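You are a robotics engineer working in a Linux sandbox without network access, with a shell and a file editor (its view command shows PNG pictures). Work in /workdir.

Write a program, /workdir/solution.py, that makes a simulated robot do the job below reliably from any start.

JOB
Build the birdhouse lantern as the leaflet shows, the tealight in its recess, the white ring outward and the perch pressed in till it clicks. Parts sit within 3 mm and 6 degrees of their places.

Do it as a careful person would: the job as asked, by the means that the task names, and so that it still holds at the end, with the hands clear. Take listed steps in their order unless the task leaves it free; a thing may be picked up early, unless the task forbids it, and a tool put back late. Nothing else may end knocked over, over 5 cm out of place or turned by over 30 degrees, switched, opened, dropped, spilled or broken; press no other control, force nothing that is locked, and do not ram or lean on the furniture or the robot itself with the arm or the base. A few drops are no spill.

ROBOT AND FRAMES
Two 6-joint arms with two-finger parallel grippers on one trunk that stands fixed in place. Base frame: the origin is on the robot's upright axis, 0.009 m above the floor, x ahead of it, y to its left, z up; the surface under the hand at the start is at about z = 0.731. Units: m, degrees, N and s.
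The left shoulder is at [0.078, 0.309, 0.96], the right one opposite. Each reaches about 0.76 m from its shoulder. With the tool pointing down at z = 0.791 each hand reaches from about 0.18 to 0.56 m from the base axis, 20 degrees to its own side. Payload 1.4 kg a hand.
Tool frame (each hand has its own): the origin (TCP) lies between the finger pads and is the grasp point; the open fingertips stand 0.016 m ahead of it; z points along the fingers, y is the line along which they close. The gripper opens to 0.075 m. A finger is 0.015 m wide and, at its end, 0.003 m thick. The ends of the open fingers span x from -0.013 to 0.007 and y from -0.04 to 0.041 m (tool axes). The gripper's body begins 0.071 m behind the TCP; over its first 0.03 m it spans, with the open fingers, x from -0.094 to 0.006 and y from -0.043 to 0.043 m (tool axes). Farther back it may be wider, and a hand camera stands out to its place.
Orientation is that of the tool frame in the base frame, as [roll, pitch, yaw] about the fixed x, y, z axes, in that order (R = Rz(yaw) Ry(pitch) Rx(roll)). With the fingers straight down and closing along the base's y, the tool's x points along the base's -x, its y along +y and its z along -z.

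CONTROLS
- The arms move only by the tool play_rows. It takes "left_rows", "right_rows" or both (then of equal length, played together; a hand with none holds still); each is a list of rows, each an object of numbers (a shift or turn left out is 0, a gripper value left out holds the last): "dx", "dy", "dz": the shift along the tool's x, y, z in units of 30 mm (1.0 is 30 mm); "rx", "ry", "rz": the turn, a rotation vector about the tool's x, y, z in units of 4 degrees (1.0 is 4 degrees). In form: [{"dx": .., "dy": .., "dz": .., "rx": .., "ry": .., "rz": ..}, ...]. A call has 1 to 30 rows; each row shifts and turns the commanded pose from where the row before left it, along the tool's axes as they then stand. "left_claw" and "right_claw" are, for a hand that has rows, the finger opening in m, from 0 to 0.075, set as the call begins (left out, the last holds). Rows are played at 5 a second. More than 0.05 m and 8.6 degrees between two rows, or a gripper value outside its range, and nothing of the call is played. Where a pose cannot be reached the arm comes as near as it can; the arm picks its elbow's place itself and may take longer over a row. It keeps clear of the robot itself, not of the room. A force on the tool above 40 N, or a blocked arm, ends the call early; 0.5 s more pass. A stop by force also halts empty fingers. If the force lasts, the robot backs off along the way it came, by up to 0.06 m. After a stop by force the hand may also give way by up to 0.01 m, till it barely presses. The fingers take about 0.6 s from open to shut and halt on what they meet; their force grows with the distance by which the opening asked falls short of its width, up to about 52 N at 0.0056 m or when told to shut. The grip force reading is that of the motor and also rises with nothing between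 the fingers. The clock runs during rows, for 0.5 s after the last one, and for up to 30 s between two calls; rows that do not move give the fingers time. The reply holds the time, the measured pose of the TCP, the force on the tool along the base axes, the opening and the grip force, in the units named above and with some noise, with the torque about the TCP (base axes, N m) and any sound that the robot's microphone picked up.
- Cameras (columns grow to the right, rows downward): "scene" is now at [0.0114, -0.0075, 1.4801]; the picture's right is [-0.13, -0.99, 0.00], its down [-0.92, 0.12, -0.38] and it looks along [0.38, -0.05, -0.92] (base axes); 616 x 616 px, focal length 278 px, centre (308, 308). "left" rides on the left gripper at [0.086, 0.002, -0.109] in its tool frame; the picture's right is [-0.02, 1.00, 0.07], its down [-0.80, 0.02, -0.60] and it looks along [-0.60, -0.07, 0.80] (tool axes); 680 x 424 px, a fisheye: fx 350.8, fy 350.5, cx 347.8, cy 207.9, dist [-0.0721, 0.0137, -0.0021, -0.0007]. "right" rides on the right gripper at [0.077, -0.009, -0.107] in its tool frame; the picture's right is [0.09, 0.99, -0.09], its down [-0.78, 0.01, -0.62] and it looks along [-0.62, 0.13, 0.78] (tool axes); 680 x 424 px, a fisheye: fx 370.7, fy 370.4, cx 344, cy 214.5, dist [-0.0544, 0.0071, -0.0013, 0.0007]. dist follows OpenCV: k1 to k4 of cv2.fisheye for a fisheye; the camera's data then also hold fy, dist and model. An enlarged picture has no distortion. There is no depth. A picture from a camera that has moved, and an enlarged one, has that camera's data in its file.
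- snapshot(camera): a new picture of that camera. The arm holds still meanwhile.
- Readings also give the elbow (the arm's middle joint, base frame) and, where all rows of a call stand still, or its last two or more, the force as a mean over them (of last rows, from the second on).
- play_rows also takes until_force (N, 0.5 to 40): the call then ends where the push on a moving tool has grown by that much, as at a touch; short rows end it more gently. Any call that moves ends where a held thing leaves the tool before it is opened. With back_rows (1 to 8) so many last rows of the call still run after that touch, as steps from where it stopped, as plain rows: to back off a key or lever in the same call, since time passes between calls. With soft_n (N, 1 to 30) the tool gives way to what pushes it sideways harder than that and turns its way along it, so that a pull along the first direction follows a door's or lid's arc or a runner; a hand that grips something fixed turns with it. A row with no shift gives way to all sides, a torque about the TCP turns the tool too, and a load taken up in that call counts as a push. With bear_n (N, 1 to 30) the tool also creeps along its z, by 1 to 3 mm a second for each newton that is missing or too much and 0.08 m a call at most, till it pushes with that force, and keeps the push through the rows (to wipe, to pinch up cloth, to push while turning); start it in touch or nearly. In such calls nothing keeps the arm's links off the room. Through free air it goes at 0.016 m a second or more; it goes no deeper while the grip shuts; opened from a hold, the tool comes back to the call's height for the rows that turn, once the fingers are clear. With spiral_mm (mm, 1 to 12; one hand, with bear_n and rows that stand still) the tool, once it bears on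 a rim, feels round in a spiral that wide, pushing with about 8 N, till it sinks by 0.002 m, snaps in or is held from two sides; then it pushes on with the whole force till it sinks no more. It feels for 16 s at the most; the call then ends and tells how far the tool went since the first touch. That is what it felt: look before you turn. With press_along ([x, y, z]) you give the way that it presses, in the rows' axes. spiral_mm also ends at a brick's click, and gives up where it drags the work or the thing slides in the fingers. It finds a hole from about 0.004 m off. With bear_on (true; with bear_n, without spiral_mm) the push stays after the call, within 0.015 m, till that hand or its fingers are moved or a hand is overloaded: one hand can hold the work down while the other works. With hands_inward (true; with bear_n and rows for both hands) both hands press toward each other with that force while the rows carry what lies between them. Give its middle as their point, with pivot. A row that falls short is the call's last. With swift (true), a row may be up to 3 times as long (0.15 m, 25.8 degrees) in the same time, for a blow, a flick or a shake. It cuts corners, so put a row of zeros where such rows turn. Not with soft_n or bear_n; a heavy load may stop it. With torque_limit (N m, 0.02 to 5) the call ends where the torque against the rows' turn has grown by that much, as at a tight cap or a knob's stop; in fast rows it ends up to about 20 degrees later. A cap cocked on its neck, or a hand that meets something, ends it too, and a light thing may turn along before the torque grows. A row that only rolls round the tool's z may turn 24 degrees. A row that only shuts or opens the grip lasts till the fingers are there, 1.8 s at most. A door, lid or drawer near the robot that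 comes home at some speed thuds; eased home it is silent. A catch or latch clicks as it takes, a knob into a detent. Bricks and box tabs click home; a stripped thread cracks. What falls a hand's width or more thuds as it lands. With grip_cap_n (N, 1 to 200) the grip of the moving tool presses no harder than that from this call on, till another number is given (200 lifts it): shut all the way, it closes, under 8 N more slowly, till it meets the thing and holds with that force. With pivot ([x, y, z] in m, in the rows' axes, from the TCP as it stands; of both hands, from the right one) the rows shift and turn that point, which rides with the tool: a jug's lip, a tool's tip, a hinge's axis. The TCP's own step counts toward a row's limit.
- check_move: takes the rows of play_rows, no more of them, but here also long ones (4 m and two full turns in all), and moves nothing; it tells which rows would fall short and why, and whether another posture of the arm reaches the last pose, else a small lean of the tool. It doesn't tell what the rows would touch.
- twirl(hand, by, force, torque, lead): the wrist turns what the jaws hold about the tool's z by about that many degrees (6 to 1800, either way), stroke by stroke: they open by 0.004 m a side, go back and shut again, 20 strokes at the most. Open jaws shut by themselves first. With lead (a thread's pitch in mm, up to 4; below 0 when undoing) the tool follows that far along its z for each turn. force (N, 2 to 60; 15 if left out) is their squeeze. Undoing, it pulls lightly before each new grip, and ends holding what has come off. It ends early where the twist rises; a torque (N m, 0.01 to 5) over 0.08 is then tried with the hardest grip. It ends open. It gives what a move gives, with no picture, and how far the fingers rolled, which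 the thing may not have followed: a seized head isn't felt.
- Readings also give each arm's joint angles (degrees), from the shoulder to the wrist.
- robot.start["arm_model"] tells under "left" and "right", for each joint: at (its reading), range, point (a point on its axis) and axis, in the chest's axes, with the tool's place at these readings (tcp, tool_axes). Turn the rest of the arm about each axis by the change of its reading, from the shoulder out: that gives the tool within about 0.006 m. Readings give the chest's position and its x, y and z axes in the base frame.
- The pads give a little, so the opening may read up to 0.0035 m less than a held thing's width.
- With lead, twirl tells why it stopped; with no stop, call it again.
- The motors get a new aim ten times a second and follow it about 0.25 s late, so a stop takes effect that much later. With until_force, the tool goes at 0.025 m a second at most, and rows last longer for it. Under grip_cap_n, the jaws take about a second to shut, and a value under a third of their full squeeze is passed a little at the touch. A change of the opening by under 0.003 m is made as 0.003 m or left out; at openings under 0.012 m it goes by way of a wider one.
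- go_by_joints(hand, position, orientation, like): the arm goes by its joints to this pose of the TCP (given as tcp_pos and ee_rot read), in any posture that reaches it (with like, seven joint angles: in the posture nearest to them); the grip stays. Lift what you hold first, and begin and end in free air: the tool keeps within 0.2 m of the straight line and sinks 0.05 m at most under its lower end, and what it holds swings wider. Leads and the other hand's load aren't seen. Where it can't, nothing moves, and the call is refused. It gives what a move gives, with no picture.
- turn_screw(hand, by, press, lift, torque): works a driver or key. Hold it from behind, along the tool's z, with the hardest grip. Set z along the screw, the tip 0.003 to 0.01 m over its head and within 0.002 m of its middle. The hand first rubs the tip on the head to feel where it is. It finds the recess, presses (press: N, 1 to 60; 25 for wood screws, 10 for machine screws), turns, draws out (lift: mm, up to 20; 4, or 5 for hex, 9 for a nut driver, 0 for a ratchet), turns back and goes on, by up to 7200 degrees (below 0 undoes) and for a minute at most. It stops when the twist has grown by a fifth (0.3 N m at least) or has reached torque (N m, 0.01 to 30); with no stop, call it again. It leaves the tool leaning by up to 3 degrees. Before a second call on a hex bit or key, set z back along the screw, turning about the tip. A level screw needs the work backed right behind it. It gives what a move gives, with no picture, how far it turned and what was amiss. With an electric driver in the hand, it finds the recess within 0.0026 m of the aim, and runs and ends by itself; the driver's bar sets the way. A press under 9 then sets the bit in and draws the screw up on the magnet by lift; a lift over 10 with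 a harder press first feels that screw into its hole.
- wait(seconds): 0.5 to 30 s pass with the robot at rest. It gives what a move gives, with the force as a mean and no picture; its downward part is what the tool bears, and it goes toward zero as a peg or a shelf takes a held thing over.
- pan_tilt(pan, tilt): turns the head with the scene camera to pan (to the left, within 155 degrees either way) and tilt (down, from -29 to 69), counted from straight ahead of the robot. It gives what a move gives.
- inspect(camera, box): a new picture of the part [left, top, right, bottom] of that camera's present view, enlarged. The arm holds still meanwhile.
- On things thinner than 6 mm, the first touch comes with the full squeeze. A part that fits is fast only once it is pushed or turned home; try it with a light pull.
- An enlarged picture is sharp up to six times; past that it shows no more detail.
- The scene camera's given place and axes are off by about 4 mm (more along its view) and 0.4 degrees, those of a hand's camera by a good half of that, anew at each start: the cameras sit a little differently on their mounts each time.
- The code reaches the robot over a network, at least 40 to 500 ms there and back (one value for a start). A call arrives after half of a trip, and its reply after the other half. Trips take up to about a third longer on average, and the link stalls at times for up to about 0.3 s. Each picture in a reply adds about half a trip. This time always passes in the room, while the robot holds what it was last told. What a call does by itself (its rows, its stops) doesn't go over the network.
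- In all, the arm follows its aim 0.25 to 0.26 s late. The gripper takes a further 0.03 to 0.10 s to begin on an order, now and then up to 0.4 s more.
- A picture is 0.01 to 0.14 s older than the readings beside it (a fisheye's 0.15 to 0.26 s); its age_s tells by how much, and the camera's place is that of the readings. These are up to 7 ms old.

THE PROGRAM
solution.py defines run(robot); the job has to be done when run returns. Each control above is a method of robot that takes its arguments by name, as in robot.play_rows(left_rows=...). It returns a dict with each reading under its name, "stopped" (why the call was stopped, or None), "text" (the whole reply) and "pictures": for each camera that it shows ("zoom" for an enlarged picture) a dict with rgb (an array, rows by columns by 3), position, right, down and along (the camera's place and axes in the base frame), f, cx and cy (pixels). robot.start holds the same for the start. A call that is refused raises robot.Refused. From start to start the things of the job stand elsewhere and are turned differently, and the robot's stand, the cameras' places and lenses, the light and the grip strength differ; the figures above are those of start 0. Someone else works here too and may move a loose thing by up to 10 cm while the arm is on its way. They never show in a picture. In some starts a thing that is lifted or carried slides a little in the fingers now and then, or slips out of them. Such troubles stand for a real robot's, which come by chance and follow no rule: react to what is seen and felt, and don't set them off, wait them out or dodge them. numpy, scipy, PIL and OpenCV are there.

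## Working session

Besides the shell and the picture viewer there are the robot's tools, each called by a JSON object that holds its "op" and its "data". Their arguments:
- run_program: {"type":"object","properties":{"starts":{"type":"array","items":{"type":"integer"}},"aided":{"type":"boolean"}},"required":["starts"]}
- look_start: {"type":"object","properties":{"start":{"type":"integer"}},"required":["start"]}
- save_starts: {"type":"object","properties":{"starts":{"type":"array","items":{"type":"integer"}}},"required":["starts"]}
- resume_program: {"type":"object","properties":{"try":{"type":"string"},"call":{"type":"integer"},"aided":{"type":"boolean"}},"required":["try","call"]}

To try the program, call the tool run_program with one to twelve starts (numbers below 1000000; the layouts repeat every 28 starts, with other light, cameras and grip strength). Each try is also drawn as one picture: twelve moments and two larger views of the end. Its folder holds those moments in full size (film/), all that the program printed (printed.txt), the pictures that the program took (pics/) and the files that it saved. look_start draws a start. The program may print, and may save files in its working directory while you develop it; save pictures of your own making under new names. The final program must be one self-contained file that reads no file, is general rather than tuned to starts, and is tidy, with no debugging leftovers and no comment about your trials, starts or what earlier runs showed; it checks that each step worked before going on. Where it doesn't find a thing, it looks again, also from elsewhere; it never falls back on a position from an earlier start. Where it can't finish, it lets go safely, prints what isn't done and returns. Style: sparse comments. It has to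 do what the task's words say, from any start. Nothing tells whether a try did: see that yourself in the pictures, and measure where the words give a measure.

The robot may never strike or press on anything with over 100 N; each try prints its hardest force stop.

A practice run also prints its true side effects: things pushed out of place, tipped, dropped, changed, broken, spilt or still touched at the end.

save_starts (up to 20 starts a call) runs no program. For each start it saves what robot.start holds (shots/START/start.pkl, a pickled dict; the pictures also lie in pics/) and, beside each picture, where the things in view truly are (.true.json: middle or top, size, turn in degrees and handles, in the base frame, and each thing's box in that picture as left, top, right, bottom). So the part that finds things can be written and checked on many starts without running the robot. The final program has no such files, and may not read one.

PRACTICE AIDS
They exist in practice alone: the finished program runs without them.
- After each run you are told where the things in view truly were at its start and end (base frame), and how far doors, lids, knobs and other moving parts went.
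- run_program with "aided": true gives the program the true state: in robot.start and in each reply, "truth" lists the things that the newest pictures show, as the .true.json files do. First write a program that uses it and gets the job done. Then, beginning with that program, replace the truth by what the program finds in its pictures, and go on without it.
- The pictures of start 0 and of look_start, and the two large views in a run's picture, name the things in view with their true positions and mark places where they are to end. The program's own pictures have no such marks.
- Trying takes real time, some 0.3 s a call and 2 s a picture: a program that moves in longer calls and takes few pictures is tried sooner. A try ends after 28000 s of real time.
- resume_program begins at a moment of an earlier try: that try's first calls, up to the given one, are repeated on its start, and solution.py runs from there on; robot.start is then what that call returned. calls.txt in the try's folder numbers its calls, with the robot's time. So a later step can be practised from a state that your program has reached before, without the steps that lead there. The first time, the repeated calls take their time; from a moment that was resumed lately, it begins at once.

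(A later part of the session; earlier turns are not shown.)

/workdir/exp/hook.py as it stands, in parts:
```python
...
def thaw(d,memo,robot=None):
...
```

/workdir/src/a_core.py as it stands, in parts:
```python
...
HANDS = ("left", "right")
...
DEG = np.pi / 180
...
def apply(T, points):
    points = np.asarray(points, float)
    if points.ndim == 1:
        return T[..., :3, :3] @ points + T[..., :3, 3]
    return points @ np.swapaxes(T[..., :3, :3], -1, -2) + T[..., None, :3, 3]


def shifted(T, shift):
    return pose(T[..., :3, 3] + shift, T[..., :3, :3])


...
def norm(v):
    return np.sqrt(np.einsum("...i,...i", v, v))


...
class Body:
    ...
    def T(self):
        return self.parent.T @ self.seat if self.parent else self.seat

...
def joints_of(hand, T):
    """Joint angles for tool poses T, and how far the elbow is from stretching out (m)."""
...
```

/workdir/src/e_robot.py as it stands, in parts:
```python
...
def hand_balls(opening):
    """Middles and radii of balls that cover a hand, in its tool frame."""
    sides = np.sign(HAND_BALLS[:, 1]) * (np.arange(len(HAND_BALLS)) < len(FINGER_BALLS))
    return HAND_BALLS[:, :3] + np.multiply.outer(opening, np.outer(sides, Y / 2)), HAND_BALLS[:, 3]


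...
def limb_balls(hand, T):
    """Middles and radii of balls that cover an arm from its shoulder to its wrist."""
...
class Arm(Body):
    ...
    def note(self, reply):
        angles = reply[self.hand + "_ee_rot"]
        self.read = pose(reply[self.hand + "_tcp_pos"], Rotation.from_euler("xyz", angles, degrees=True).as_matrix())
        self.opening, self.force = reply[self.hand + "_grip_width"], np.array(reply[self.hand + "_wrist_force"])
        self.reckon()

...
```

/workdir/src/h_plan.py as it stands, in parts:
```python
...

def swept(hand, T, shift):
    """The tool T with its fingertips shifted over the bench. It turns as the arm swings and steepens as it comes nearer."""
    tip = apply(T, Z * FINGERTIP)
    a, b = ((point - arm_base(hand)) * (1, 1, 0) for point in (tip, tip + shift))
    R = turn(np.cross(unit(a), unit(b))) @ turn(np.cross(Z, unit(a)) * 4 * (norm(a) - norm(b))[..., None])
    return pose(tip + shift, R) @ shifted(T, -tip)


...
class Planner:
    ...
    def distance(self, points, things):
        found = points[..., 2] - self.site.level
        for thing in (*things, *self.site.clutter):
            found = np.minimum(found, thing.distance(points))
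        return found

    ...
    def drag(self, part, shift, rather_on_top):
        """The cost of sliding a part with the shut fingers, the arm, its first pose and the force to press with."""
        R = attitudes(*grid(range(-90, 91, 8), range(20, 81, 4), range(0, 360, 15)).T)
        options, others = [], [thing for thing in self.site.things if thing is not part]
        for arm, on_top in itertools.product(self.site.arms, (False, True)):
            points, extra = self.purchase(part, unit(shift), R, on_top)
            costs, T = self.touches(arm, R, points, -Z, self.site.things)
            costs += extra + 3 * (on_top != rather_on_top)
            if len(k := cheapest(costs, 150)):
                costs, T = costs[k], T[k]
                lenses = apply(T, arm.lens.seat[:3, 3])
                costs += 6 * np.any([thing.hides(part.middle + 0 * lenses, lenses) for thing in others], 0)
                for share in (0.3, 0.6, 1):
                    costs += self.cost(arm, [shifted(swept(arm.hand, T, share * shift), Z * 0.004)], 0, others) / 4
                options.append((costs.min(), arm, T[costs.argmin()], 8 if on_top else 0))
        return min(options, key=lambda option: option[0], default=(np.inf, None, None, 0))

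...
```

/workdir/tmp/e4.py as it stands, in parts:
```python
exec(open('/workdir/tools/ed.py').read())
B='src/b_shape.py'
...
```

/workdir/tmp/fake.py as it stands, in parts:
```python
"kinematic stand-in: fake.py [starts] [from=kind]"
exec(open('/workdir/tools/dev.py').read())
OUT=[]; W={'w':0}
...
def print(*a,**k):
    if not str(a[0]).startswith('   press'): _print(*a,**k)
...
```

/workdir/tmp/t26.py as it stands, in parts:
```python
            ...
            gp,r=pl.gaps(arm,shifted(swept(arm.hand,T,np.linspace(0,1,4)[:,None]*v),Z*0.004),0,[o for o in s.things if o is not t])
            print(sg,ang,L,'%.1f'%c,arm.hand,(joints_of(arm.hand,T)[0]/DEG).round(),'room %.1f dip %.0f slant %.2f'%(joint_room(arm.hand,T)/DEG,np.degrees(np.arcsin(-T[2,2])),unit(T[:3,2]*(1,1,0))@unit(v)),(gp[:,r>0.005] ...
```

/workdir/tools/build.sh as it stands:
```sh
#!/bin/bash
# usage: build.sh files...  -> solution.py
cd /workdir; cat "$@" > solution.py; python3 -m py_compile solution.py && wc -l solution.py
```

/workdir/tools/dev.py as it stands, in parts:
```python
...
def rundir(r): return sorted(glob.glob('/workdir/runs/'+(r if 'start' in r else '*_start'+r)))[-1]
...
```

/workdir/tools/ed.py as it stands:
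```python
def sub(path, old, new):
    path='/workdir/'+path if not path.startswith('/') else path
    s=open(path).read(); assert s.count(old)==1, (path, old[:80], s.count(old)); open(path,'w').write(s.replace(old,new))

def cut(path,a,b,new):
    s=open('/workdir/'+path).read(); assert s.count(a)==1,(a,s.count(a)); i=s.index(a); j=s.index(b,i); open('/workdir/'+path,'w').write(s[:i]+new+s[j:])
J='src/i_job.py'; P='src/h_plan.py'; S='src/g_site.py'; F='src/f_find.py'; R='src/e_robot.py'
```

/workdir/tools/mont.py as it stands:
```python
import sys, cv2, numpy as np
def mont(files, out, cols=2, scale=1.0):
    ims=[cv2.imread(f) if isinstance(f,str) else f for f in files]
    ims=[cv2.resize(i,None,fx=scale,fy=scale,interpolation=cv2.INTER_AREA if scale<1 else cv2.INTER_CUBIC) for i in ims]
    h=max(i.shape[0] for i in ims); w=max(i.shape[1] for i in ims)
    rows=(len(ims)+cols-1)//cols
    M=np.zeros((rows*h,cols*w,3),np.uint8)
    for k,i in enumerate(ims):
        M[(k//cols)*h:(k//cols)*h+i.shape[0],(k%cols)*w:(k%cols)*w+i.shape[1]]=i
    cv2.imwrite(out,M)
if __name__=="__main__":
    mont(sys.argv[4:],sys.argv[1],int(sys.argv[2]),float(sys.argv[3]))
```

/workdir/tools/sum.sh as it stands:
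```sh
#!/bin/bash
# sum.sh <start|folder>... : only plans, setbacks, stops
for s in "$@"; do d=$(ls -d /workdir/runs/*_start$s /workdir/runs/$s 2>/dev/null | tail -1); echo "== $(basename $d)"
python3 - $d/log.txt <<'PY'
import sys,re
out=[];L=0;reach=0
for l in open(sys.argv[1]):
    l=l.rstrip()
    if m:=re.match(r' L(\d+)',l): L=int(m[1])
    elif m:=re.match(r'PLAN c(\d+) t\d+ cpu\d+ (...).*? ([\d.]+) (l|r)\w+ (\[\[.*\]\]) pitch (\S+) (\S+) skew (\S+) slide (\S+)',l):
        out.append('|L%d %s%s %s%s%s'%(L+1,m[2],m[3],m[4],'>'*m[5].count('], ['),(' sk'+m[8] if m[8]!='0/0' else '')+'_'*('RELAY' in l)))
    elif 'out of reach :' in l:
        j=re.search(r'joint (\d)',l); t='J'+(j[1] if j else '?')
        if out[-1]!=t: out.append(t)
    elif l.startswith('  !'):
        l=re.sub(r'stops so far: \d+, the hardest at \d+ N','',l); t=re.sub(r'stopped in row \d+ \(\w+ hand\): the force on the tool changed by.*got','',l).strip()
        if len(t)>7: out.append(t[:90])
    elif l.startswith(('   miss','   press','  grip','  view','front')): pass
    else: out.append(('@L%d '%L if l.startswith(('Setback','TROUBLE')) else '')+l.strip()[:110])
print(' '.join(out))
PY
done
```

{"op": "run_program", "data": {"starts": [54,39]}}

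```text
start 54: the program ran to its end; ended at 245 s after 107 calls; force stops 0; side effects: none; picture: runs/057_start54/film.png
truly, at the start (base frame, m): birdhouse floor middle [0.341, -0.016, 0.755], turned 88.0 degrees; corner post middle [0.496, 0.281, 0.796], turned 109.0 degrees; corner post middle [0.557, 0.302, 0.796], turned -161.0 degrees; corner post middle [0.515, 0.225, 0.796], turned -166.0 degrees; corner post middle [0.577, 0.246, 0.796], turned -161.0 degrees; entrance wall middle [0.575, -0.2, 0.813], turned -100.0 degrees; low wall middle [0.513, -0.189, 0.791], turned 80.0 degrees; low wall middle [0.494, -0.298, 0.791], turned 80.0 degrees; gable wall middle [0.556, -0.309, 0.813], turned -100.0 degrees; roof middle [0.387, 0.192, 0.784], turned -83.0 degrees; wooden bird middle [0.526, 0.024, 0.771], turned 6.0 degrees; battery tealight middle [0.779, 0.181, 0.765], turned 104.0 degrees; perch middle [0.484, -0.019, 0.754], turned -125.0 degrees; warp roller middle [0.365, 0.462, 0.763], turned -20.0 degrees; bead cup middle [0.378, 0.621, 0.758], turned -51.0 degrees; warp roller middle [0.447, 0.45, 0.763], turned -11.0 degrees
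truly, at the end (base frame, m): birdhouse floor middle [0.341, -0.016, 0.755], turned 88.0 degrees; corner post middle [0.496, 0.281, 0.796], turned 109.0 degrees; corner post middle [0.557, 0.302, 0.796], turned -161.0 degrees; corner post middle [0.515, 0.225, 0.796], turned -166.0 degrees; corner post middle [0.577, 0.246, 0.796], turned -160.0 degrees; entrance wall middle [0.575, -0.2, 0.813], turned -100.0 degrees; low wall middle [0.513, -0.189, 0.791], turned 80.0 degrees; low wall middle [0.494, -0.298, 0.791], turned 80.0 degrees; gable wall middle [0.556, -0.309, 0.813], turned -100.0 degrees; roof middle [0.387, 0.192, 0.784], turned -83.0 degrees; wooden bird middle [0.526, 0.024, 0.771], turned 6.0 degrees; battery tealight middle [0.341, -0.015, 0.776], turned 57.0 degrees; perch middle [0.484, -0.019, 0.754], turned -125.0 degrees; napkin holder middle [0.352, -0.495, 0.76], turned -96.0 degrees; warp roller middle [0.365, 0.462, 0.763], turned -20.0 degrees; bead cup middle [0.378, 0.621, 0.758], turned -51.0 degrees

start 39: the program ran to its end; ended at 193 s after 89 calls; force stops 0; side effects: none; picture: runs/057_start39/film.png
truly, at the start (base frame, m): birdhouse floor middle [0.522, -0.152, 0.74], turned -120.0 degrees; corner post middle [0.567, 0.176, 0.781], turned 163.0 degrees; corner post middle [0.627, 0.154, 0.781], turned 76.0 degrees; corner post middle [0.547, 0.122, 0.781], turned -22.0 degrees; corner post middle [0.607, 0.1, 0.781], turned 160.0 degrees; entrance wall middle [0.581, -0.353, 0.797], turned -120.0 degrees; low wall middle [0.527, -0.322, 0.776], turned 60.0 degrees; low wall middle [0.474, -0.416, 0.776], turned 60.0 degrees; gable wall middle [0.527, -0.447, 0.797], turned -120.0 degrees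; roof middle [0.395, 0.042, 0.768], turned -89.0 degrees; wooden bird middle [0.687, -0.15, 0.756], turned -157.0 degrees; battery tealight middle [0.729, 0.08, 0.75], turned 162.0 degrees; perch middle [0.326, -0.185, 0.739], turned -88.0 degrees; bead cup middle [0.44, 0.466, 0.743], turned -124.0 degrees; warp roller middle [0.437, 0.338, 0.749], turned -3.0 degrees; thumb nut middle [0.553, 0.566, 0.74], turned -149.0 degrees
truly, at the end (base frame, m): birdhouse floor middle [0.522, -0.152, 0.74], turned -120.0 degrees; corner post middle [0.567, 0.176, 0.781], turned 163.0 degrees; corner post middle [0.627, 0.154, 0.781], turned 76.0 degrees; corner post middle [0.547, 0.122, 0.781], turned -22.0 degrees; corner post middle [0.607, 0.1, 0.781], turned 160.0 degrees; entrance wall middle [0.581, -0.353, 0.797], turned -120.0 degrees; low wall middle [0.527, -0.322, 0.776], turned 60.0 degrees; low wall middle [0.474, -0.416, 0.776], turned 60.0 degrees; gable wall middle [0.527, -0.447, 0.797], turned -120.0 degrees; roof middle [0.395, 0.042, 0.768], turned -89.0 degrees; wooden bird middle [0.687, -0.15, 0.756], turned -157.0 degrees; battery tealight middle [0.521, -0.152, 0.761], turned 180.0 degrees; perch middle [0.326, -0.185, 0.739], turned -88.0 degrees; napkin holder middle [0.308, -0.6, 0.745], turned -102.0 degrees
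```

{"op": "resume_program", "data": {"try": "047_start41", "call": 542}}

```text
start 41: the program ran to its end; ended at 1106 s after 148 calls; force stops 0; side effects: none; picture: runs/058_start41/film.png
truly, at the start (base frame, m): birdhouse floor middle [0.39, 0.05, 0.742], turned 165.0 degrees; corner post middle [0.47, 0.344, 0.785], turned 6.0 degrees; corner post middle [0.537, 0.36, 0.785], turned 105.0 degrees; corner post middle [0.485, 0.283, 0.785], turned 5.0 degrees; corner post middle [0.551, 0.3, 0.785], turned -166.0 degrees; entrance wall middle [0.644, -0.154, 0.803], turned -83.0 degrees; low wall middle [0.565, -0.047, 0.78], turned 97.0 degrees; low wall middle [0.58, -0.162, 0.78], turned 97.0 degrees; gable wall middle [0.63, -0.039, 0.803], turned -83.0 degrees; roof middle [0.359, 0.338, 0.772], turned -89.0 degrees; wooden bird middle [0.628, 0.199, 0.758], turned 143.0 degrees; battery tealight middle [0.449, -0.187, 0.753], turned -21.0 degrees; perch middle [0.526, 0.059, 0.741], turned -91.0 degrees; post rack middle [0.523, 0.271, 0.742], turned -76.0 degrees; napkin holder middle [0.509, -0.403, 0.746], turned -110.0 degrees; warp roller middle [0.316, 0.523, 0.749], turned 8.0 degrees
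truly, at the end (base frame, m): birdhouse floor middle [0.391, 0.043, 0.742], turned 167.0 degrees; corner post middle [0.431, -0.011, 0.785], turned -105.0 degrees; corner post middle [0.451, 0.074, 0.785], turned -12.0 degrees; corner post middle [0.351, 0.097, 0.785], turned 76.0 degrees; corner post middle [0.331, 0.012, 0.785], turned 169.0 degrees; entrance wall middle [0.401, 0.086, 0.814], turned 167.0 degrees; low wall middle [0.34, 0.054, 0.791], turned 77.0 degrees; low wall middle [0.441, 0.031, 0.791], turned 77.0 degrees; gable wall middle [0.382, 0.001, 0.814], turned 167.0 degrees; roof middle [0.359, 0.338, 0.772], turned -89.0 degrees; wooden bird middle [0.628, 0.199, 0.758], turned 143.0 degrees; battery tealight middle [0.39, 0.043, 0.764], turned -173.0 degrees; perch middle [0.405, 0.104, 0.791], turned -15.0 degrees; warp roller middle [0.316, 0.523, 0.749], turned 8.0 degrees; bead cup middle [0.332, 0.644, 0.744], turned -110.0 degrees; warp roller middle [0.409, 0.534, 0.749], turned -12.0 degrees
```

```bash
cd /workdir && tools/sum.sh 54 39 $(ls runs | tail -1) | sed 's/ | [-0-9. ]*\]/]/g; s/HUNT c[0-9]* [a-z]* [^N]*None//g' | cut -c1-1200
```

```text
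== 057_start54
DRAG c17 tealight left [-120.    0.] 8N !c26 the left forearm leant on something, up to 5 N !c28 the left forearm leant on something, up to 5 N  [693. 168. 756.] lean 0  2s dragged [-96.9 -10.2 -0.0] DRAG c40 tealight left [-26.  15.] 8N dragged [-24.1 8.7 5.2] |L5 tea2.5 l END calls 107 scale 0.977 level 0.7525
== 057_start39
DRAG c17 tealight left [ -90. -156.] 8N  [651. -70. 755.] lean 0  2s dragged [-70.4 -144.0 -0.5] |L3 tea3.3 r END calls 89 scale 0.953 level 0.7346
== 058_start41
DRAG c542 perch right [-42. -42.] 8N  [432. -62. 741.] lean 0  1s dragged [-3.1 -7.5 -0.1] DRAG c565 perch right [-52. -30.] 8N  [432. -61. 741.] lean 0  1s dragged [-0.1 0.7 -0.0] DRAG c587 perch right [-42. -42.] 0N dragged [-30.1 -33.0 -0.1] |L7 per6.1 l !c681 heard: snap END calls 690 scale 1.029 level 0.7335
```

```bash
cd /workdir && cat > tmp/gapat.py <<'E'
"gapat.py run job call hand: nearest things to the arm's balls at traced calls"
exec(open('/workdir/tools/dev.py').read())
d=rundir(sys.argv[1]); job=thaw(pickle.load(open(f'{d}/{sys.argv[2]}.pkl','rb')),{})[0]; tr=pickle.load(open(f'{d}/trace.pkl','rb')); a=job.site.arms[HANDS.index(sys.argv[3])]
for c in map(int,sys.argv[4:]):
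    if c not in tr: continue
    a.note(tr[c]); (m,r),(l,g)=hand_balls(a.opening),limb_balls(a.hand,a.T); p=np.r_[apply(a.T,m),l[3:]]; r=np.r_[r,g[3:]]; big=np.flatnonzero(r>.005)
    th=job.site.things+job.site.clutter; D=np.array([t.distance(p)-r for t in th]+[p[:,2]-job.site.level-r])[:,big]; names=[getattr(t,'kind','clutter') for t in th]+['bench']
    print(c,'dip %.0f'%(np.arcsin(-a.T[2,2])/DEG),(joints_of(a.hand,a.read)[0]/DEG).round(),a.force,*['%s %.0f ball %s'%(names[i],D[i].min()*1000,(m[j]*1000).round() if (j:=big[D[i].argmin()])<len(m) else 'limb%d'%(j-len(m)+3)) for i in np.argsort(D.min(1))[:3]])
E
python3 tmp/gapat.py 057_start54 look002 left 23 24 25 26 28; grep -h "leant" runs/*/log.txt | cut -c1-100 | sort | uniq -c | sort -rn | head
```

```text
23 dip 24 [  -8.   84.  -50. -100.   13.   67.] [-7.   0.6  1.7] leaflet 8 ball [  90.   -3. -120.] clutter 19 ball [-56.  32. -73.] bench 21 ball [  90.   -3. -120.]
25 dip 24 [  -9.   86.  -51. -100.   13.   67.] [-4.   0.7  2.2] leaflet 5 ball [  90.   -3. -120.] bench 17 ball [  90.   -3. -120.] clutter 17 ball [ -6.   0. -73.]
26 dip 25 [ -9.  88. -55. -99.  14.  67.] [-5.   1.2 10.7] leaflet -1 ball [  90.   -3. -120.] bench 5 ball [  90.   -3. -120.] post 8 ball limb13
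28 dip 47 [-10.  69. -32. -79.  14.  68.] [ 7.3 -0.5 10.4] clutter 12 ball [  90.   -3. -120.] post 24 ball [ -44.    0. -125.] post rack 30 ball [ -6.  32. -73.]
      1   !c52 the left wrist leant on something, up to 9 N
      1   !c28 the left forearm leant on something, up to 5 N
      1   !c26 the left forearm leant on something, up to 5 N
```

```bash
cd /workdir && python3 - <<'E'
exec(open('/workdir/tools/ed.py').read())
sub(P,'def swept(hand, T, shift):','def swept(hand, T, shift, sag=0.0):')
sub(P,'* 4 * (norm(a) - norm(b))[..., None])','* (4 * (norm(a) - norm(b)) - sag)[..., None])')
sub(P,'''                for share in (0.3, 0.6, 1):
                    costs += self.cost(arm, [shifted(swept(arm.hand, T, share * shift), Z * 0.004)], 0, others) / 4
''','''                for share, sag in itertools.product((0, 0.3, 0.6, 1), (0, 4 * DEG * on_top)):
                    cost = self.cost(arm, [shifted(swept(arm.hand, T, share * shift, sag), Z * 0.004)], 0, others)
                    costs += np.minimum(cost, 20 if sag else np.inf) / 10
''')
E
python3 tmp/fake.py 11 17 tea all & python3 tmp/fake.py 26 tea all; wait;  tools/build.sh src/*.py exp/hook.py
```

```text
26 DRAG(tea -120 0 dip28 tilt-50 head-2 at [12. 12.  8.]) te:l2.7(40,40 sl3) 50s
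11 DRAG(tea -75 -129 dip36 tilt-35 head6 at [11. 12.  8.]) te:r3.8(40,40 sl3) 57s
17 DRAG(tea -14 25 dip48 tilt28 head-34 at [  5. -17.   7.]) te:l3.6(40,40 sl3) 41s
2732 solution.py
```

{"op": "run_program", "data": {"starts": [60,61,63,69,75,78,81]}}

```text
start 60: the program ran to its end; ended at 752 s after 528 calls; force stops 0; side effects: none; picture: runs/059_start60/film.png
truly, at the start (base frame, m): birdhouse floor middle [0.352, -0.044, 0.748], turned -166.0 degrees; corner post middle [0.455, 0.263, 0.787], turned 85.0 degrees; corner post middle [0.517, 0.258, 0.787], turned -87.0 degrees; corner post middle [0.451, 0.207, 0.787], turned 1.0 degrees; corner post middle [0.513, 0.202, 0.787], turned 172.0 degrees; entrance wall middle [0.553, -0.152, 0.803], turned -77.0 degrees; low wall middle [0.494, -0.165, 0.783], turned 103.0 degrees; low wall middle [0.517, -0.268, 0.783], turned 103.0 degrees; gable wall middle [0.576, -0.255, 0.803], turned -77.0 degrees; roof middle [0.299, 0.188, 0.776], turned -109.0 degrees; wooden bird middle [0.503, -0.007, 0.763], turned -128.0 degrees; battery tealight middle [0.284, -0.22, 0.758], turned 136.0 degrees; perch middle [0.429, -0.234, 0.747], turned -69.0 degrees; post rack middle [0.48, 0.185, 0.748], turned -95.0 degrees; spring comb middle [0.369, 0.376, 0.757], turned -11.0 degrees; warp roller middle [0.28, 0.373, 0.756], turned 14.0 degrees
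truly, at the end (base frame, m): birdhouse floor middle [0.352, -0.043, 0.748], turned -166.0 degrees; corner post middle [0.388, 0.007, 0.787], turned 16.0 degrees; corner post middle [0.316, -0.093, 0.787], turned -164.0 degrees; corner post middle [0.407, -0.07, 0.787], turned -78.0 degrees; corner post middle [0.297, -0.016, 0.787], turned 101.0 degrees; entrance wall middle [0.362, -0.081, 0.813], turned 14.0 degrees; low wall middle [0.306, -0.054, 0.793], turned -76.0 degrees; low wall middle [0.398, -0.031, 0.793], turned -76.0 degrees; gable wall middle [0.343, -0.004, 0.814], turned 14.0 degrees; roof middle [0.352, -0.042, 0.857], turned -166.0 degrees; wooden bird middle [0.347, -0.043, 0.905], turned 14.0 degrees; battery tealight middle [0.353, -0.043, 0.768], turned -174.0 degrees; perch middle [0.366, -0.098, 0.793], turned 14.0 degrees; bead cup middle [0.144, 0.518, 0.751], turned -29.0 degrees; warp roller middle [0.191, 0.381, 0.756], turned 25.0 degrees; thumb nut middle [0.171, 0.741, 0.748], turned -81.0 degrees

start 61: the program ran to its end; ended at 911 s after 631 calls; force stops 0; side effects: none; picture: runs/059_start61/film.png
truly, at the start (base frame, m): birdhouse floor middle [0.367, -0.013, 0.754], turned 86.0 degrees; corner post middle [0.547, 0.338, 0.797], turned -96.0 degrees; corner post middle [0.615, 0.338, 0.797], turned -85.0 degrees; corner post middle [0.547, 0.277, 0.797], turned 90.0 degrees; corner post middle [0.615, 0.277, 0.797], turned -180.0 degrees; entrance wall middle [0.59, -0.033, 0.814], turned -86.0 degrees; low wall middle [0.524, -0.037, 0.792], turned 94.0 degrees; low wall middle [0.532, -0.152, 0.792], turned 94.0 degrees; gable wall middle [0.597, -0.147, 0.814], turned -86.0 degrees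; roof middle [0.396, 0.235, 0.784], turned 116.0 degrees; wooden bird middle [0.475, -0.254, 0.77], turned 73.0 degrees; battery tealight middle [0.497, 0.065, 0.764], turned 15.0 degrees; perch middle [0.42, -0.177, 0.753], turned -74.0 degrees; warp roller middle [0.301, 0.48, 0.761], turned 0.0 degrees; warp roller middle [0.388, 0.407, 0.761], turned -27.0 degrees; bead cup middle [0.274, 0.628, 0.756], turned -36.0 degrees
truly, at the end (base frame, m): birdhouse floor middle [0.365, -0.015, 0.754], turned 85.0 degrees; corner post middle [0.318, -0.062, 0.797], turned 173.0 degrees; corner post middle [0.404, -0.069, 0.797], turned -94.0 degrees; corner post middle [0.327, 0.04, 0.797], turned 87.0 degrees; entrance wall middle [0.408, -0.018, 0.825], turned 85.0 degrees; low wall middle [0.369, 0.037, 0.803], turned 175.0 degrees; low wall middle [0.36, -0.066, 0.803], turned -4.0 degrees; gable wall middle [0.322, -0.01, 0.825], turned -95.0 degrees; roof middle [0.366, -0.014, 0.873], turned 84.0 degrees; wooden bird middle [0.365, -0.019, 0.924], turned 84.0 degrees; battery tealight middle [0.365, -0.015, 0.776], turned 147.0 degrees; perch middle [0.427, -0.02, 0.803], turned 84.0 degrees; warp roller middle [0.301, 0.48, 0.761], turned 0.0 degrees; bead cup middle [0.274, 0.628, 0.756], turned -36.0 degrees; warp roller middle [0.388, 0.407, 0.761], turned -27.0 degrees; thumb nut middle [0.301, 0.783, 0.753], turned -59.0 degrees

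start 63: the program ran to its end; ended at 1078 s after 738 calls; force stops 0; side effects: none; picture: runs/059_start63/film.png
truly, at the start (base frame, m): birdhouse floor middle [0.494, -0.001, 0.746], turned -94.0 degrees; corner post middle [0.419, 0.139, 0.786], turned -73.0 degrees; corner post middle [0.357, 0.129, 0.786], turned 96.0 degrees; corner post middle [0.41, 0.195, 0.786], turned 7.0 degrees; corner post middle [0.348, 0.185, 0.786], turned 9.0 degrees; entrance wall middle [0.572, -0.279, 0.802], turned -112.0 degrees; low wall middle [0.556, -0.157, 0.781], turned 68.0 degrees; low wall middle [0.516, -0.255, 0.781], turned 68.0 degrees; gable wall middle [0.612, -0.18, 0.802], turned -112.0 degrees; roof middle [0.58, 0.186, 0.774], turned -102.0 degrees; wooden bird middle [0.635, 0.301, 0.761], turned -177.0 degrees; battery tealight middle [0.388, -0.196, 0.756], turned -97.0 degrees; perch middle [0.382, -0.066, 0.745], turned -91.0 degrees; bead cup middle [0.294, 0.574, 0.75], turned -118.0 degrees; thumb nut middle [0.283, 0.641, 0.745], turned -141.0 degrees; warp roller middle [0.322, 0.429, 0.753], turned 18.0 degrees
truly, at the end (base frame, m): birdhouse floor middle [0.493, -0.001, 0.746], turned -96.0 degrees; corner post middle [0.538, 0.042, 0.786], turned -7.0 degrees; corner post middle [0.448, -0.045, 0.786], turned 174.0 degrees; corner post middle [0.458, 0.05, 0.786], turned 86.0 degrees; corner post middle [0.528, -0.053, 0.786], turned -96.0 degrees; entrance wall middle [0.533, -0.006, 0.813], turned 84.0 degrees; low wall middle [0.487, -0.049, 0.792], turned -6.0 degrees; low wall middle [0.498, 0.046, 0.792], turned -6.0 degrees; gable wall middle [0.453, 0.002, 0.813], turned -96.0 degrees; roof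 middle [0.494, -0.002, 0.857], turned -96.0 degrees; wooden bird middle [0.493, -0.007, 0.904], turned 84.0 degrees; battery tealight middle [0.494, -0.001, 0.766], turned -15.0 degrees; perch middle [0.55, -0.008, 0.791], turned 83.0 degrees; bead cup middle [0.294, 0.574, 0.75], turned -118.0 degrees; thumb nut middle [0.283, 0.641, 0.745], turned -141.0 degrees; warp roller middle [0.322, 0.429, 0.753], turned 18.0 degrees

start 69: the program ran to its end; ended at 848 s after 659 calls; force stops 0; side effects: none; picture: runs/059_start69/film.png
truly, at the start (base frame, m): birdhouse floor middle [0.39, 0.05, 0.742], turned 165.0 degrees; corner post middle [0.47, 0.344, 0.785], turned 6.0 degrees; corner post middle [0.537, 0.36, 0.785], turned 105.0 degrees; corner post middle [0.485, 0.283, 0.785], turned 5.0 degrees; corner post middle [0.551, 0.3, 0.785], turned -166.0 degrees; entrance wall middle [0.644, -0.154, 0.803], turned -83.0 degrees; low wall middle [0.565, -0.047, 0.78], turned 97.0 degrees; low wall middle [0.58, -0.162, 0.78], turned 97.0 degrees; gable wall middle [0.63, -0.039, 0.803], turned -83.0 degrees; roof middle [0.359, 0.338, 0.772], turned -89.0 degrees; wooden bird middle [0.628, 0.199, 0.758], turned 143.0 degrees; battery tealight middle [0.449, -0.187, 0.753], turned -21.0 degrees; perch middle [0.526, 0.059, 0.741], turned -91.0 degrees; post rack middle [0.523, 0.271, 0.742], turned -76.0 degrees; warp roller middle [0.316, 0.523, 0.749], turned 8.0 degrees; warp roller middle [0.409, 0.534, 0.749], turned -12.0 degrees
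truly, at the end (base frame, m): birdhouse floor middle [0.39, 0.048, 0.742], turned 165.0 degrees; corner post middle [0.329, 0.019, 0.785], turned 168.0 degrees; corner post middle [0.451, 0.077, 0.785], turned -12.0 degrees; corner post middle [0.429, -0.007, 0.785], turned -106.0 degrees; corner post middle [0.351, 0.103, 0.785], turned 73.0 degrees; entrance wall middle [0.402, 0.09, 0.814], turned 165.0 degrees; low wall middle [0.44, 0.035, 0.791], turned 76.0 degrees; low wall middle [0.34, 0.061, 0.791], turned 75.0 degrees; gable wall middle [0.38, 0.007, 0.814], turned 165.0 degrees; roof middle [0.391, 0.049, 0.862], turned 165.0 degrees; wooden bird middle [0.395, 0.048, 0.914], turned 165.0 degrees; battery tealight middle [0.39, 0.048, 0.764], turned 13.0 degrees; warp roller middle [0.316, 0.523, 0.749], turned 8.0 degrees; bead cup middle [0.332, 0.644, 0.744], turned -110.0 degrees; warp roller middle [0.409, 0.534, 0.749], turned -12.0 degrees

start 75: the program ran to its end; ended at 908 s after 679 calls; force stops 0; side effects: none; picture: runs/059_start75/film.png
truly, at the start (base frame, m): birdhouse floor middle [0.273, 0.034, 0.742], turned -177.0 degrees; corner post middle [0.419, 0.256, 0.783], turned -89.0 degrees; corner post middle [0.483, 0.248, 0.783], turned -1.0 degrees; corner post middle [0.411, 0.197, 0.783], turned 178.0 degrees; corner post middle [0.476, 0.189, 0.783], turned 173.0 degrees; entrance wall middle [0.556, -0.139, 0.8], turned -103.0 degrees; low wall middle [0.494, -0.125, 0.778], turned 77.0 degrees; low wall middle [0.47, -0.233, 0.778], turned 77.0 degrees; gable wall middle [0.531, -0.247, 0.8], turned -103.0 degrees; roof middle [0.262, 0.232, 0.771], turned 88.0 degrees; wooden bird middle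 [0.4, -0.235, 0.758], turned 10.0 degrees; battery tealight middle [0.447, -0.017, 0.752], turned 122.0 degrees; perch middle [0.386, -0.095, 0.741], turned -98.0 degrees; post rack middle [0.441, 0.174, 0.742], turned -97.0 degrees; warp roller middle [0.296, 0.398, 0.749], turned -17.0 degrees; spring comb middle [0.441, 0.387, 0.75], turned 30.0 degrees
truly, at the end (base frame, m): birdhouse floor middle [0.273, 0.038, 0.742], turned -177.0 degrees; corner post middle [0.226, -0.007, 0.783], turned -177.0 degrees; corner post middle [0.32, 0.082, 0.783], turned 4.0 degrees; corner post middle [0.222, 0.077, 0.783], turned 92.0 degrees; corner post middle [0.325, -0.002, 0.783], turned -88.0 degrees; entrance wall middle [0.275, -0.005, 0.811], turned 3.0 degrees; low wall middle [0.323, 0.04, 0.789], turned 93.0 degrees; low wall middle [0.224, 0.035, 0.789], turned 93.0 degrees; gable wall middle [0.271, 0.078, 0.811], turned -177.0 degrees; roof middle [0.273, 0.035, 0.856], turned 3.0 degrees; wooden bird middle [0.268, 0.035, 0.906], turned 3.0 degrees; battery tealight middle [0.273, 0.037, 0.763], turned -52.0 degrees; perch middle [0.276, -0.023, 0.788], turned 179.0 degrees; warp roller middle [0.202, 0.441, 0.749], turned 13.0 degrees; bead cup middle [0.153, 0.621, 0.744], turned -38.0 degrees; thumb nut middle [0.23, 0.676, 0.741], turned -125.0 degrees

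start 78: the program ran to its end; ended at 1357 s after 867 calls; force stops 0; side effects: none; picture: runs/059_start78/film.png
truly, at the start (base frame, m): birdhouse floor middle [0.427, 0.008, 0.75], turned 3.0 degrees; corner post middle [0.483, 0.328, 0.789], turned 105.0 degrees; corner post middle [0.542, 0.344, 0.789], turned 104.0 degrees; corner post middle [0.497, 0.274, 0.789], turned -84.0 degrees; corner post middle [0.557, 0.29, 0.789], turned 11.0 degrees; entrance wall middle [0.62, -0.135, 0.805], turned -82.0 degrees; low wall middle [0.561, -0.144, 0.784], turned 98.0 degrees; low wall middle [0.576, -0.247, 0.784], turned 98.0 degrees; gable wall middle [0.635, -0.239, 0.805], turned -82.0 degrees; roof middle [0.368, 0.216, 0.778], turned 44.0 degrees; wooden bird middle [0.389, -0.24, 0.765], turned -15.0 degrees; battery tealight middle [0.742, 0.388, 0.76], turned -110.0 degrees; perch middle [0.541, -0.055, 0.749], turned -82.0 degrees; warp roller middle [0.247, 0.442, 0.759], turned 3.0 degrees; warp roller middle [0.358, 0.445, 0.759], turned 25.0 degrees; bead cup middle [0.256, 0.621, 0.753], turned -121.0 degrees
truly, at the end (base frame, m): birdhouse floor middle [0.428, 0.01, 0.75], turned 4.0 degrees; corner post middle [0.379, 0.045, 0.789], turned 92.0 degrees; corner post middle [0.472, 0.052, 0.789], turned 6.0 degrees; corner post middle [0.385, -0.034, 0.79], turned -175.0 degrees; entrance wall middle [0.432, -0.032, 0.815], turned 4.0 degrees; low wall middle [0.381, 0.006, 0.795], turned 94.0 degrees; low wall middle [0.474, 0.012, 0.795], turned 94.0 degrees; gable wall middle [0.426, 0.047, 0.815], turned -176.0 degrees; roof middle [0.429, 0.007, 0.858], turned 4.0 degrees; wooden bird middle [0.424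, 0.006, 0.905], turned 4.0 degrees; battery tealight middle [0.429, 0.011, 0.77], turned 157.0 degrees; perch middle [0.433, -0.048, 0.794], turned -2.0 degrees; warp roller middle [0.247, 0.442, 0.759], turned 3.0 degrees; bead cup middle [0.256, 0.621, 0.753], turned -121.0 degrees; thumb nut middle [0.254, 0.713, 0.75], turned -100.0 degrees; warp roller middle [0.358, 0.445, 0.759], turned 25.0 degrees

start 81: the program ran to its end; ended at 857 s after 671 calls; force stops 0; side effects: none; picture: runs/059_start81/film.png
truly, at the start (base frame, m): birdhouse floor middle [0.501, -0.07, 0.744], turned -130.0 degrees; corner post middle [0.53, 0.083, 0.79], turned 111.0 degrees; corner post middle [0.498, 0.147, 0.79], turned 123.0 degrees; corner post middle [0.588, 0.113, 0.79], turned -153.0 degrees; corner post middle [0.556, 0.177, 0.79], turned 118.0 degrees; entrance wall middle [0.485, -0.259, 0.808], turned -119.0 degrees; low wall middle [0.425, -0.226, 0.784], turned -118.0 degrees; low wall middle [0.366, -0.331, 0.784], turned 61.0 degrees; gable wall middle [0.427, -0.365, 0.808], turned -119.0 degrees; roof middle [0.709, 0.014, 0.776], turned 69.0 degrees; wooden bird middle [0.444, 0.037, 0.761], turned 52.0 degrees; battery tealight middle [0.524, -0.415, 0.755], turned 178.0 degrees; perch middle [0.306, -0.012, 0.743], turned -121.0 degrees; wall rack middle [0.428, -0.296, 0.745], turned -119.0 degrees; bead handle middle [0.344, -0.468, 0.752], turned -3.0 degrees; post rack middle [0.591, 0.155, 0.744], turned 27.0 degrees
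truly, at the end (base frame, m): birdhouse floor middle [0.501, -0.069, 0.744], turned -130.0 degrees; corner post middle [0.571, -0.057, 0.79], turned -40.0 degrees; corner post middle [0.501, 0.001, 0.79], turned 53.0 degrees; corner post middle [0.501, -0.14, 0.79], turned -128.0 degrees; corner post middle [0.431, -0.081, 0.79], turned 137.0 degrees; entrance wall middle [0.536, -0.098, 0.819], turned 49.0 degrees; low wall middle [0.466, -0.111, 0.796], turned 140.0 degrees; low wall middle [0.536, -0.027, 0.796], turned -40.0 degrees; gable wall middle [0.467, -0.04, 0.819], turned -130.0 degrees; roof middle [0.501, -0.069, 0.87], turned 50.0 degrees; wooden bird middle [0.498, -0.073, 0.924], turned 50.0 degrees; battery tealight middle [0.501, -0.069, 0.767], turned -127.0 degrees; perch middle [0.551, -0.111, 0.796], turned 48.0 degrees; bead handle middle [0.236, -0.532, 0.752], turned -30.0 degrees; napkin holder middle [0.127, -0.396, 0.748], turned -132.0 degrees; bead handle middle [0.344, -0.468, 0.752], turned -3.0 degrees
```

```bash
cd /workdir; tools/sum.sh 60 61 63 69 75 78 81 | cut -c1-1500
```

```text
== 059_start60
|L1 tea0.1 r |L9 pos0.0 l |L17 pos0.0 l |L25 pos0.0 l |L33 pos0.0 l |L41 low0.1 r |L49 low0.1 r |L57 ent0.9 r sk0/3 |L65 gab0.8 r sk0/-3 |L73 per2.1 r !c410 heard: snap |L82 roo0.8 l |L90 bir6.1 r> UNDONE [] END calls 528 scale 0.938 level 0.7344
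== 059_start61
|L1 tea0.2 l |L9 pos0.0 l |L17 pos0.0 l |L25 pos0.1 l |L33 pos0.1 l |L43 low0.2 r |L53 low0.3 l |L61 ent8.4 l>> sk0/3 |L75 gab3.9 r sk-10/-3 |L83 per6.8 r_ |L88 per3.2 r !c528 heard: snap |L99 roo0.2 l |L108 bir0.1 r UNDONE [] END calls 631 scale 1.025 level 0.7405
== 059_start63
|L1 tea0.3 r |L10 pos0.0 l |L20 pos0.1 l |L30 pos0.1 l |L38 pos0.1 r |L46 low0.2 r |L54 low0.6 r |L62 ent7.8 r>> |L83 gab0.2 r |L93 per9.4 l_ |L98 per5.6 r !c575 heard: snap |L108 roo0.2 l |L117 bir1.5 l UNDONE [] END calls 738 scale 0.949 level 0.7392
== 059_start69
|L1 tea0.1 r |L9 pos0.0 l |L17 pos0.0 l |L25 pos0.0 l |L33 pos0.0 l SHOVE c217 wall rack low l 1.2 (-36 0 -10) shoved (-32 -1 -9) |L45 low0.3 r |L58 low0.5 r |L66 ent2.0 r sk-5/0 |L79 gab0.7 r @L79 Setback: the gable wall has shifted |L80 gab1.9 r sk0/-11 |L88 per7.2 l_ |L93 per3.1 l !c560 heard: snap |L102 roo0.2 l |L110 bir0.2 l UNDONE [] END calls 659 scale 1.026 level 0.7343
== 059_start75
|L1 tea0.1 l |L11 pos0.0 l |L19 pos0.0 l |L27 pos0.0 l |L35 pos0.0 l |L45 low0.1 r |L53 low0.4 r |L65 ent3.4 r sk5/0 |L73 gab0.5 r @L73 Setback: the gable wall has shifted |L74 gab2.2 r sk0/-12 |L84 per5.1 r_ !c476 stopped in row 3 (right hand): the held thing left the tool; the commanded pose is n @L86 Setback: the perch slipped out of the fingers HUNT c485 perch / 8 94 None [ 408. -147.  738.] lean 0  2s |L87 per2.1 r !c532 heard: snap |L97 roo0.8 l |L105 bir0.1 r UNDONE [] END calls 679 scale 0.986 level 0.7292
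== 059_start78
DRAG c17 tealight left [-90.   0.] 8N HUNT c40 tealight / 8 39 80 None [665. 387. 758.] lean 0  3s dragged [-75.1 -4.0 3.4 | 0.0 0.0 -0.2] |L3 tea2.2 l |L11 pos0.0 l |L19 pos0.0 l |L27 pos0.0 l |L39 pos0.1 l SHOVE c258 wall rack low r 0.9 (-36 0 -21) shoved (-36 -2 -21) |L49 low0.2 r |L57 low0.4 r |L65 ent5.5 r> |L99 gab0.1 r DRAG c660 perch right [-64. -64.] 0N HUNT c684 perch / 3 11 95 None [515. -93. 745.] lean 0  3s dragged [-27.9 -34.7 -0.3 | -0.0 -0.0 32.4] |L109 per7.1 r_ |L114 per3.6 r !c757 heard: snap |L124 roo0.2 l |L132 bir0.1 r UNDONE [] END calls 867 scale 0.922 level 0.7386
== 059_start81
|L1 tea0.1 r |L11 pos0.1 l |L21 pos0.1 l |L29 pos0.2 l |L39 pos7.9 l>> |L53 low0.2 r |L61 low5.4 r |L69 ent7.7 r>> |L83 gab0.1 r |L91 per2.9 r !c558 heard: snap |L103 roo4.0 l |L112 bir6.8 l> UNDONE [] END calls 671 scale 1.076 level 0.7290
```

```bash
cd /workdir && cp -r src old/src_v8 && ls runs | tail -20 && cat tools/ends.py && wc -l src/*.py
```

```text
047_start42
047_start54
052_start17
052_start39
052_start54
053_start39
053_start54
054_start41
055_start17
056_start13
057_start39
057_start54
058_start41
059_start60
059_start61
059_start63
059_start69
059_start75
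059_start78
059_start81
exec(open('/workdir/tools/dev.py').read())
for r in sys.argv[1:]:
    job=thaw(pickle.load(open(rundir(r)+'/end.pkl','rb')),{})
    print(r,*['%s %.1f/%.1f'%(p.kind[:3],norm(g[:3])*1000,g[5]/DEG if p.kind=='post' else norm(g[3:])/DEG) for p in job.site.parts if p.home is not None for g in [gap(p.home,p.seat)]])
   272 src/a_core.py
   156 src/b_shape.py
    74 src/c_kit.py
   207 src/d_fit.py
   208 src/e_robot.py
   360 src/f_find.py
   221 src/g_site.py
   573 src/h_plan.py
   565 src/i_job.py
  2636 total
```

```bash
cd /workdir; ls runs/059_start75 | head -50
```

```text
calls.txt
end.pkl
film
film.png
job017.pkl
job067.pkl
job105.pkl
job143.pkl
job178.pkl
job231.pkl
job277.pkl
job354.pkl
job397.pkl
job401.pkl
job464.pkl
job476.pkl
job485.pkl
job498.pkl
job538.pkl
job575.pkl
job668.pkl
log.txt
look001.pkl
look002.pkl
look003.pkl
look004.pkl
look005.pkl
look006.pkl
look007.pkl
look008.pkl
look009.pkl
look010.pkl
look011.pkl
look012.pkl
look013.pkl
look014.pkl
look015.pkl
look016.pkl
look017.pkl
look018.pkl
look019.pkl
look020.pkl
look021.pkl
look022.pkl
look023.pkl
look024.pkl
look025.pkl
look026.pkl
look027.pkl
look028.pkl
```

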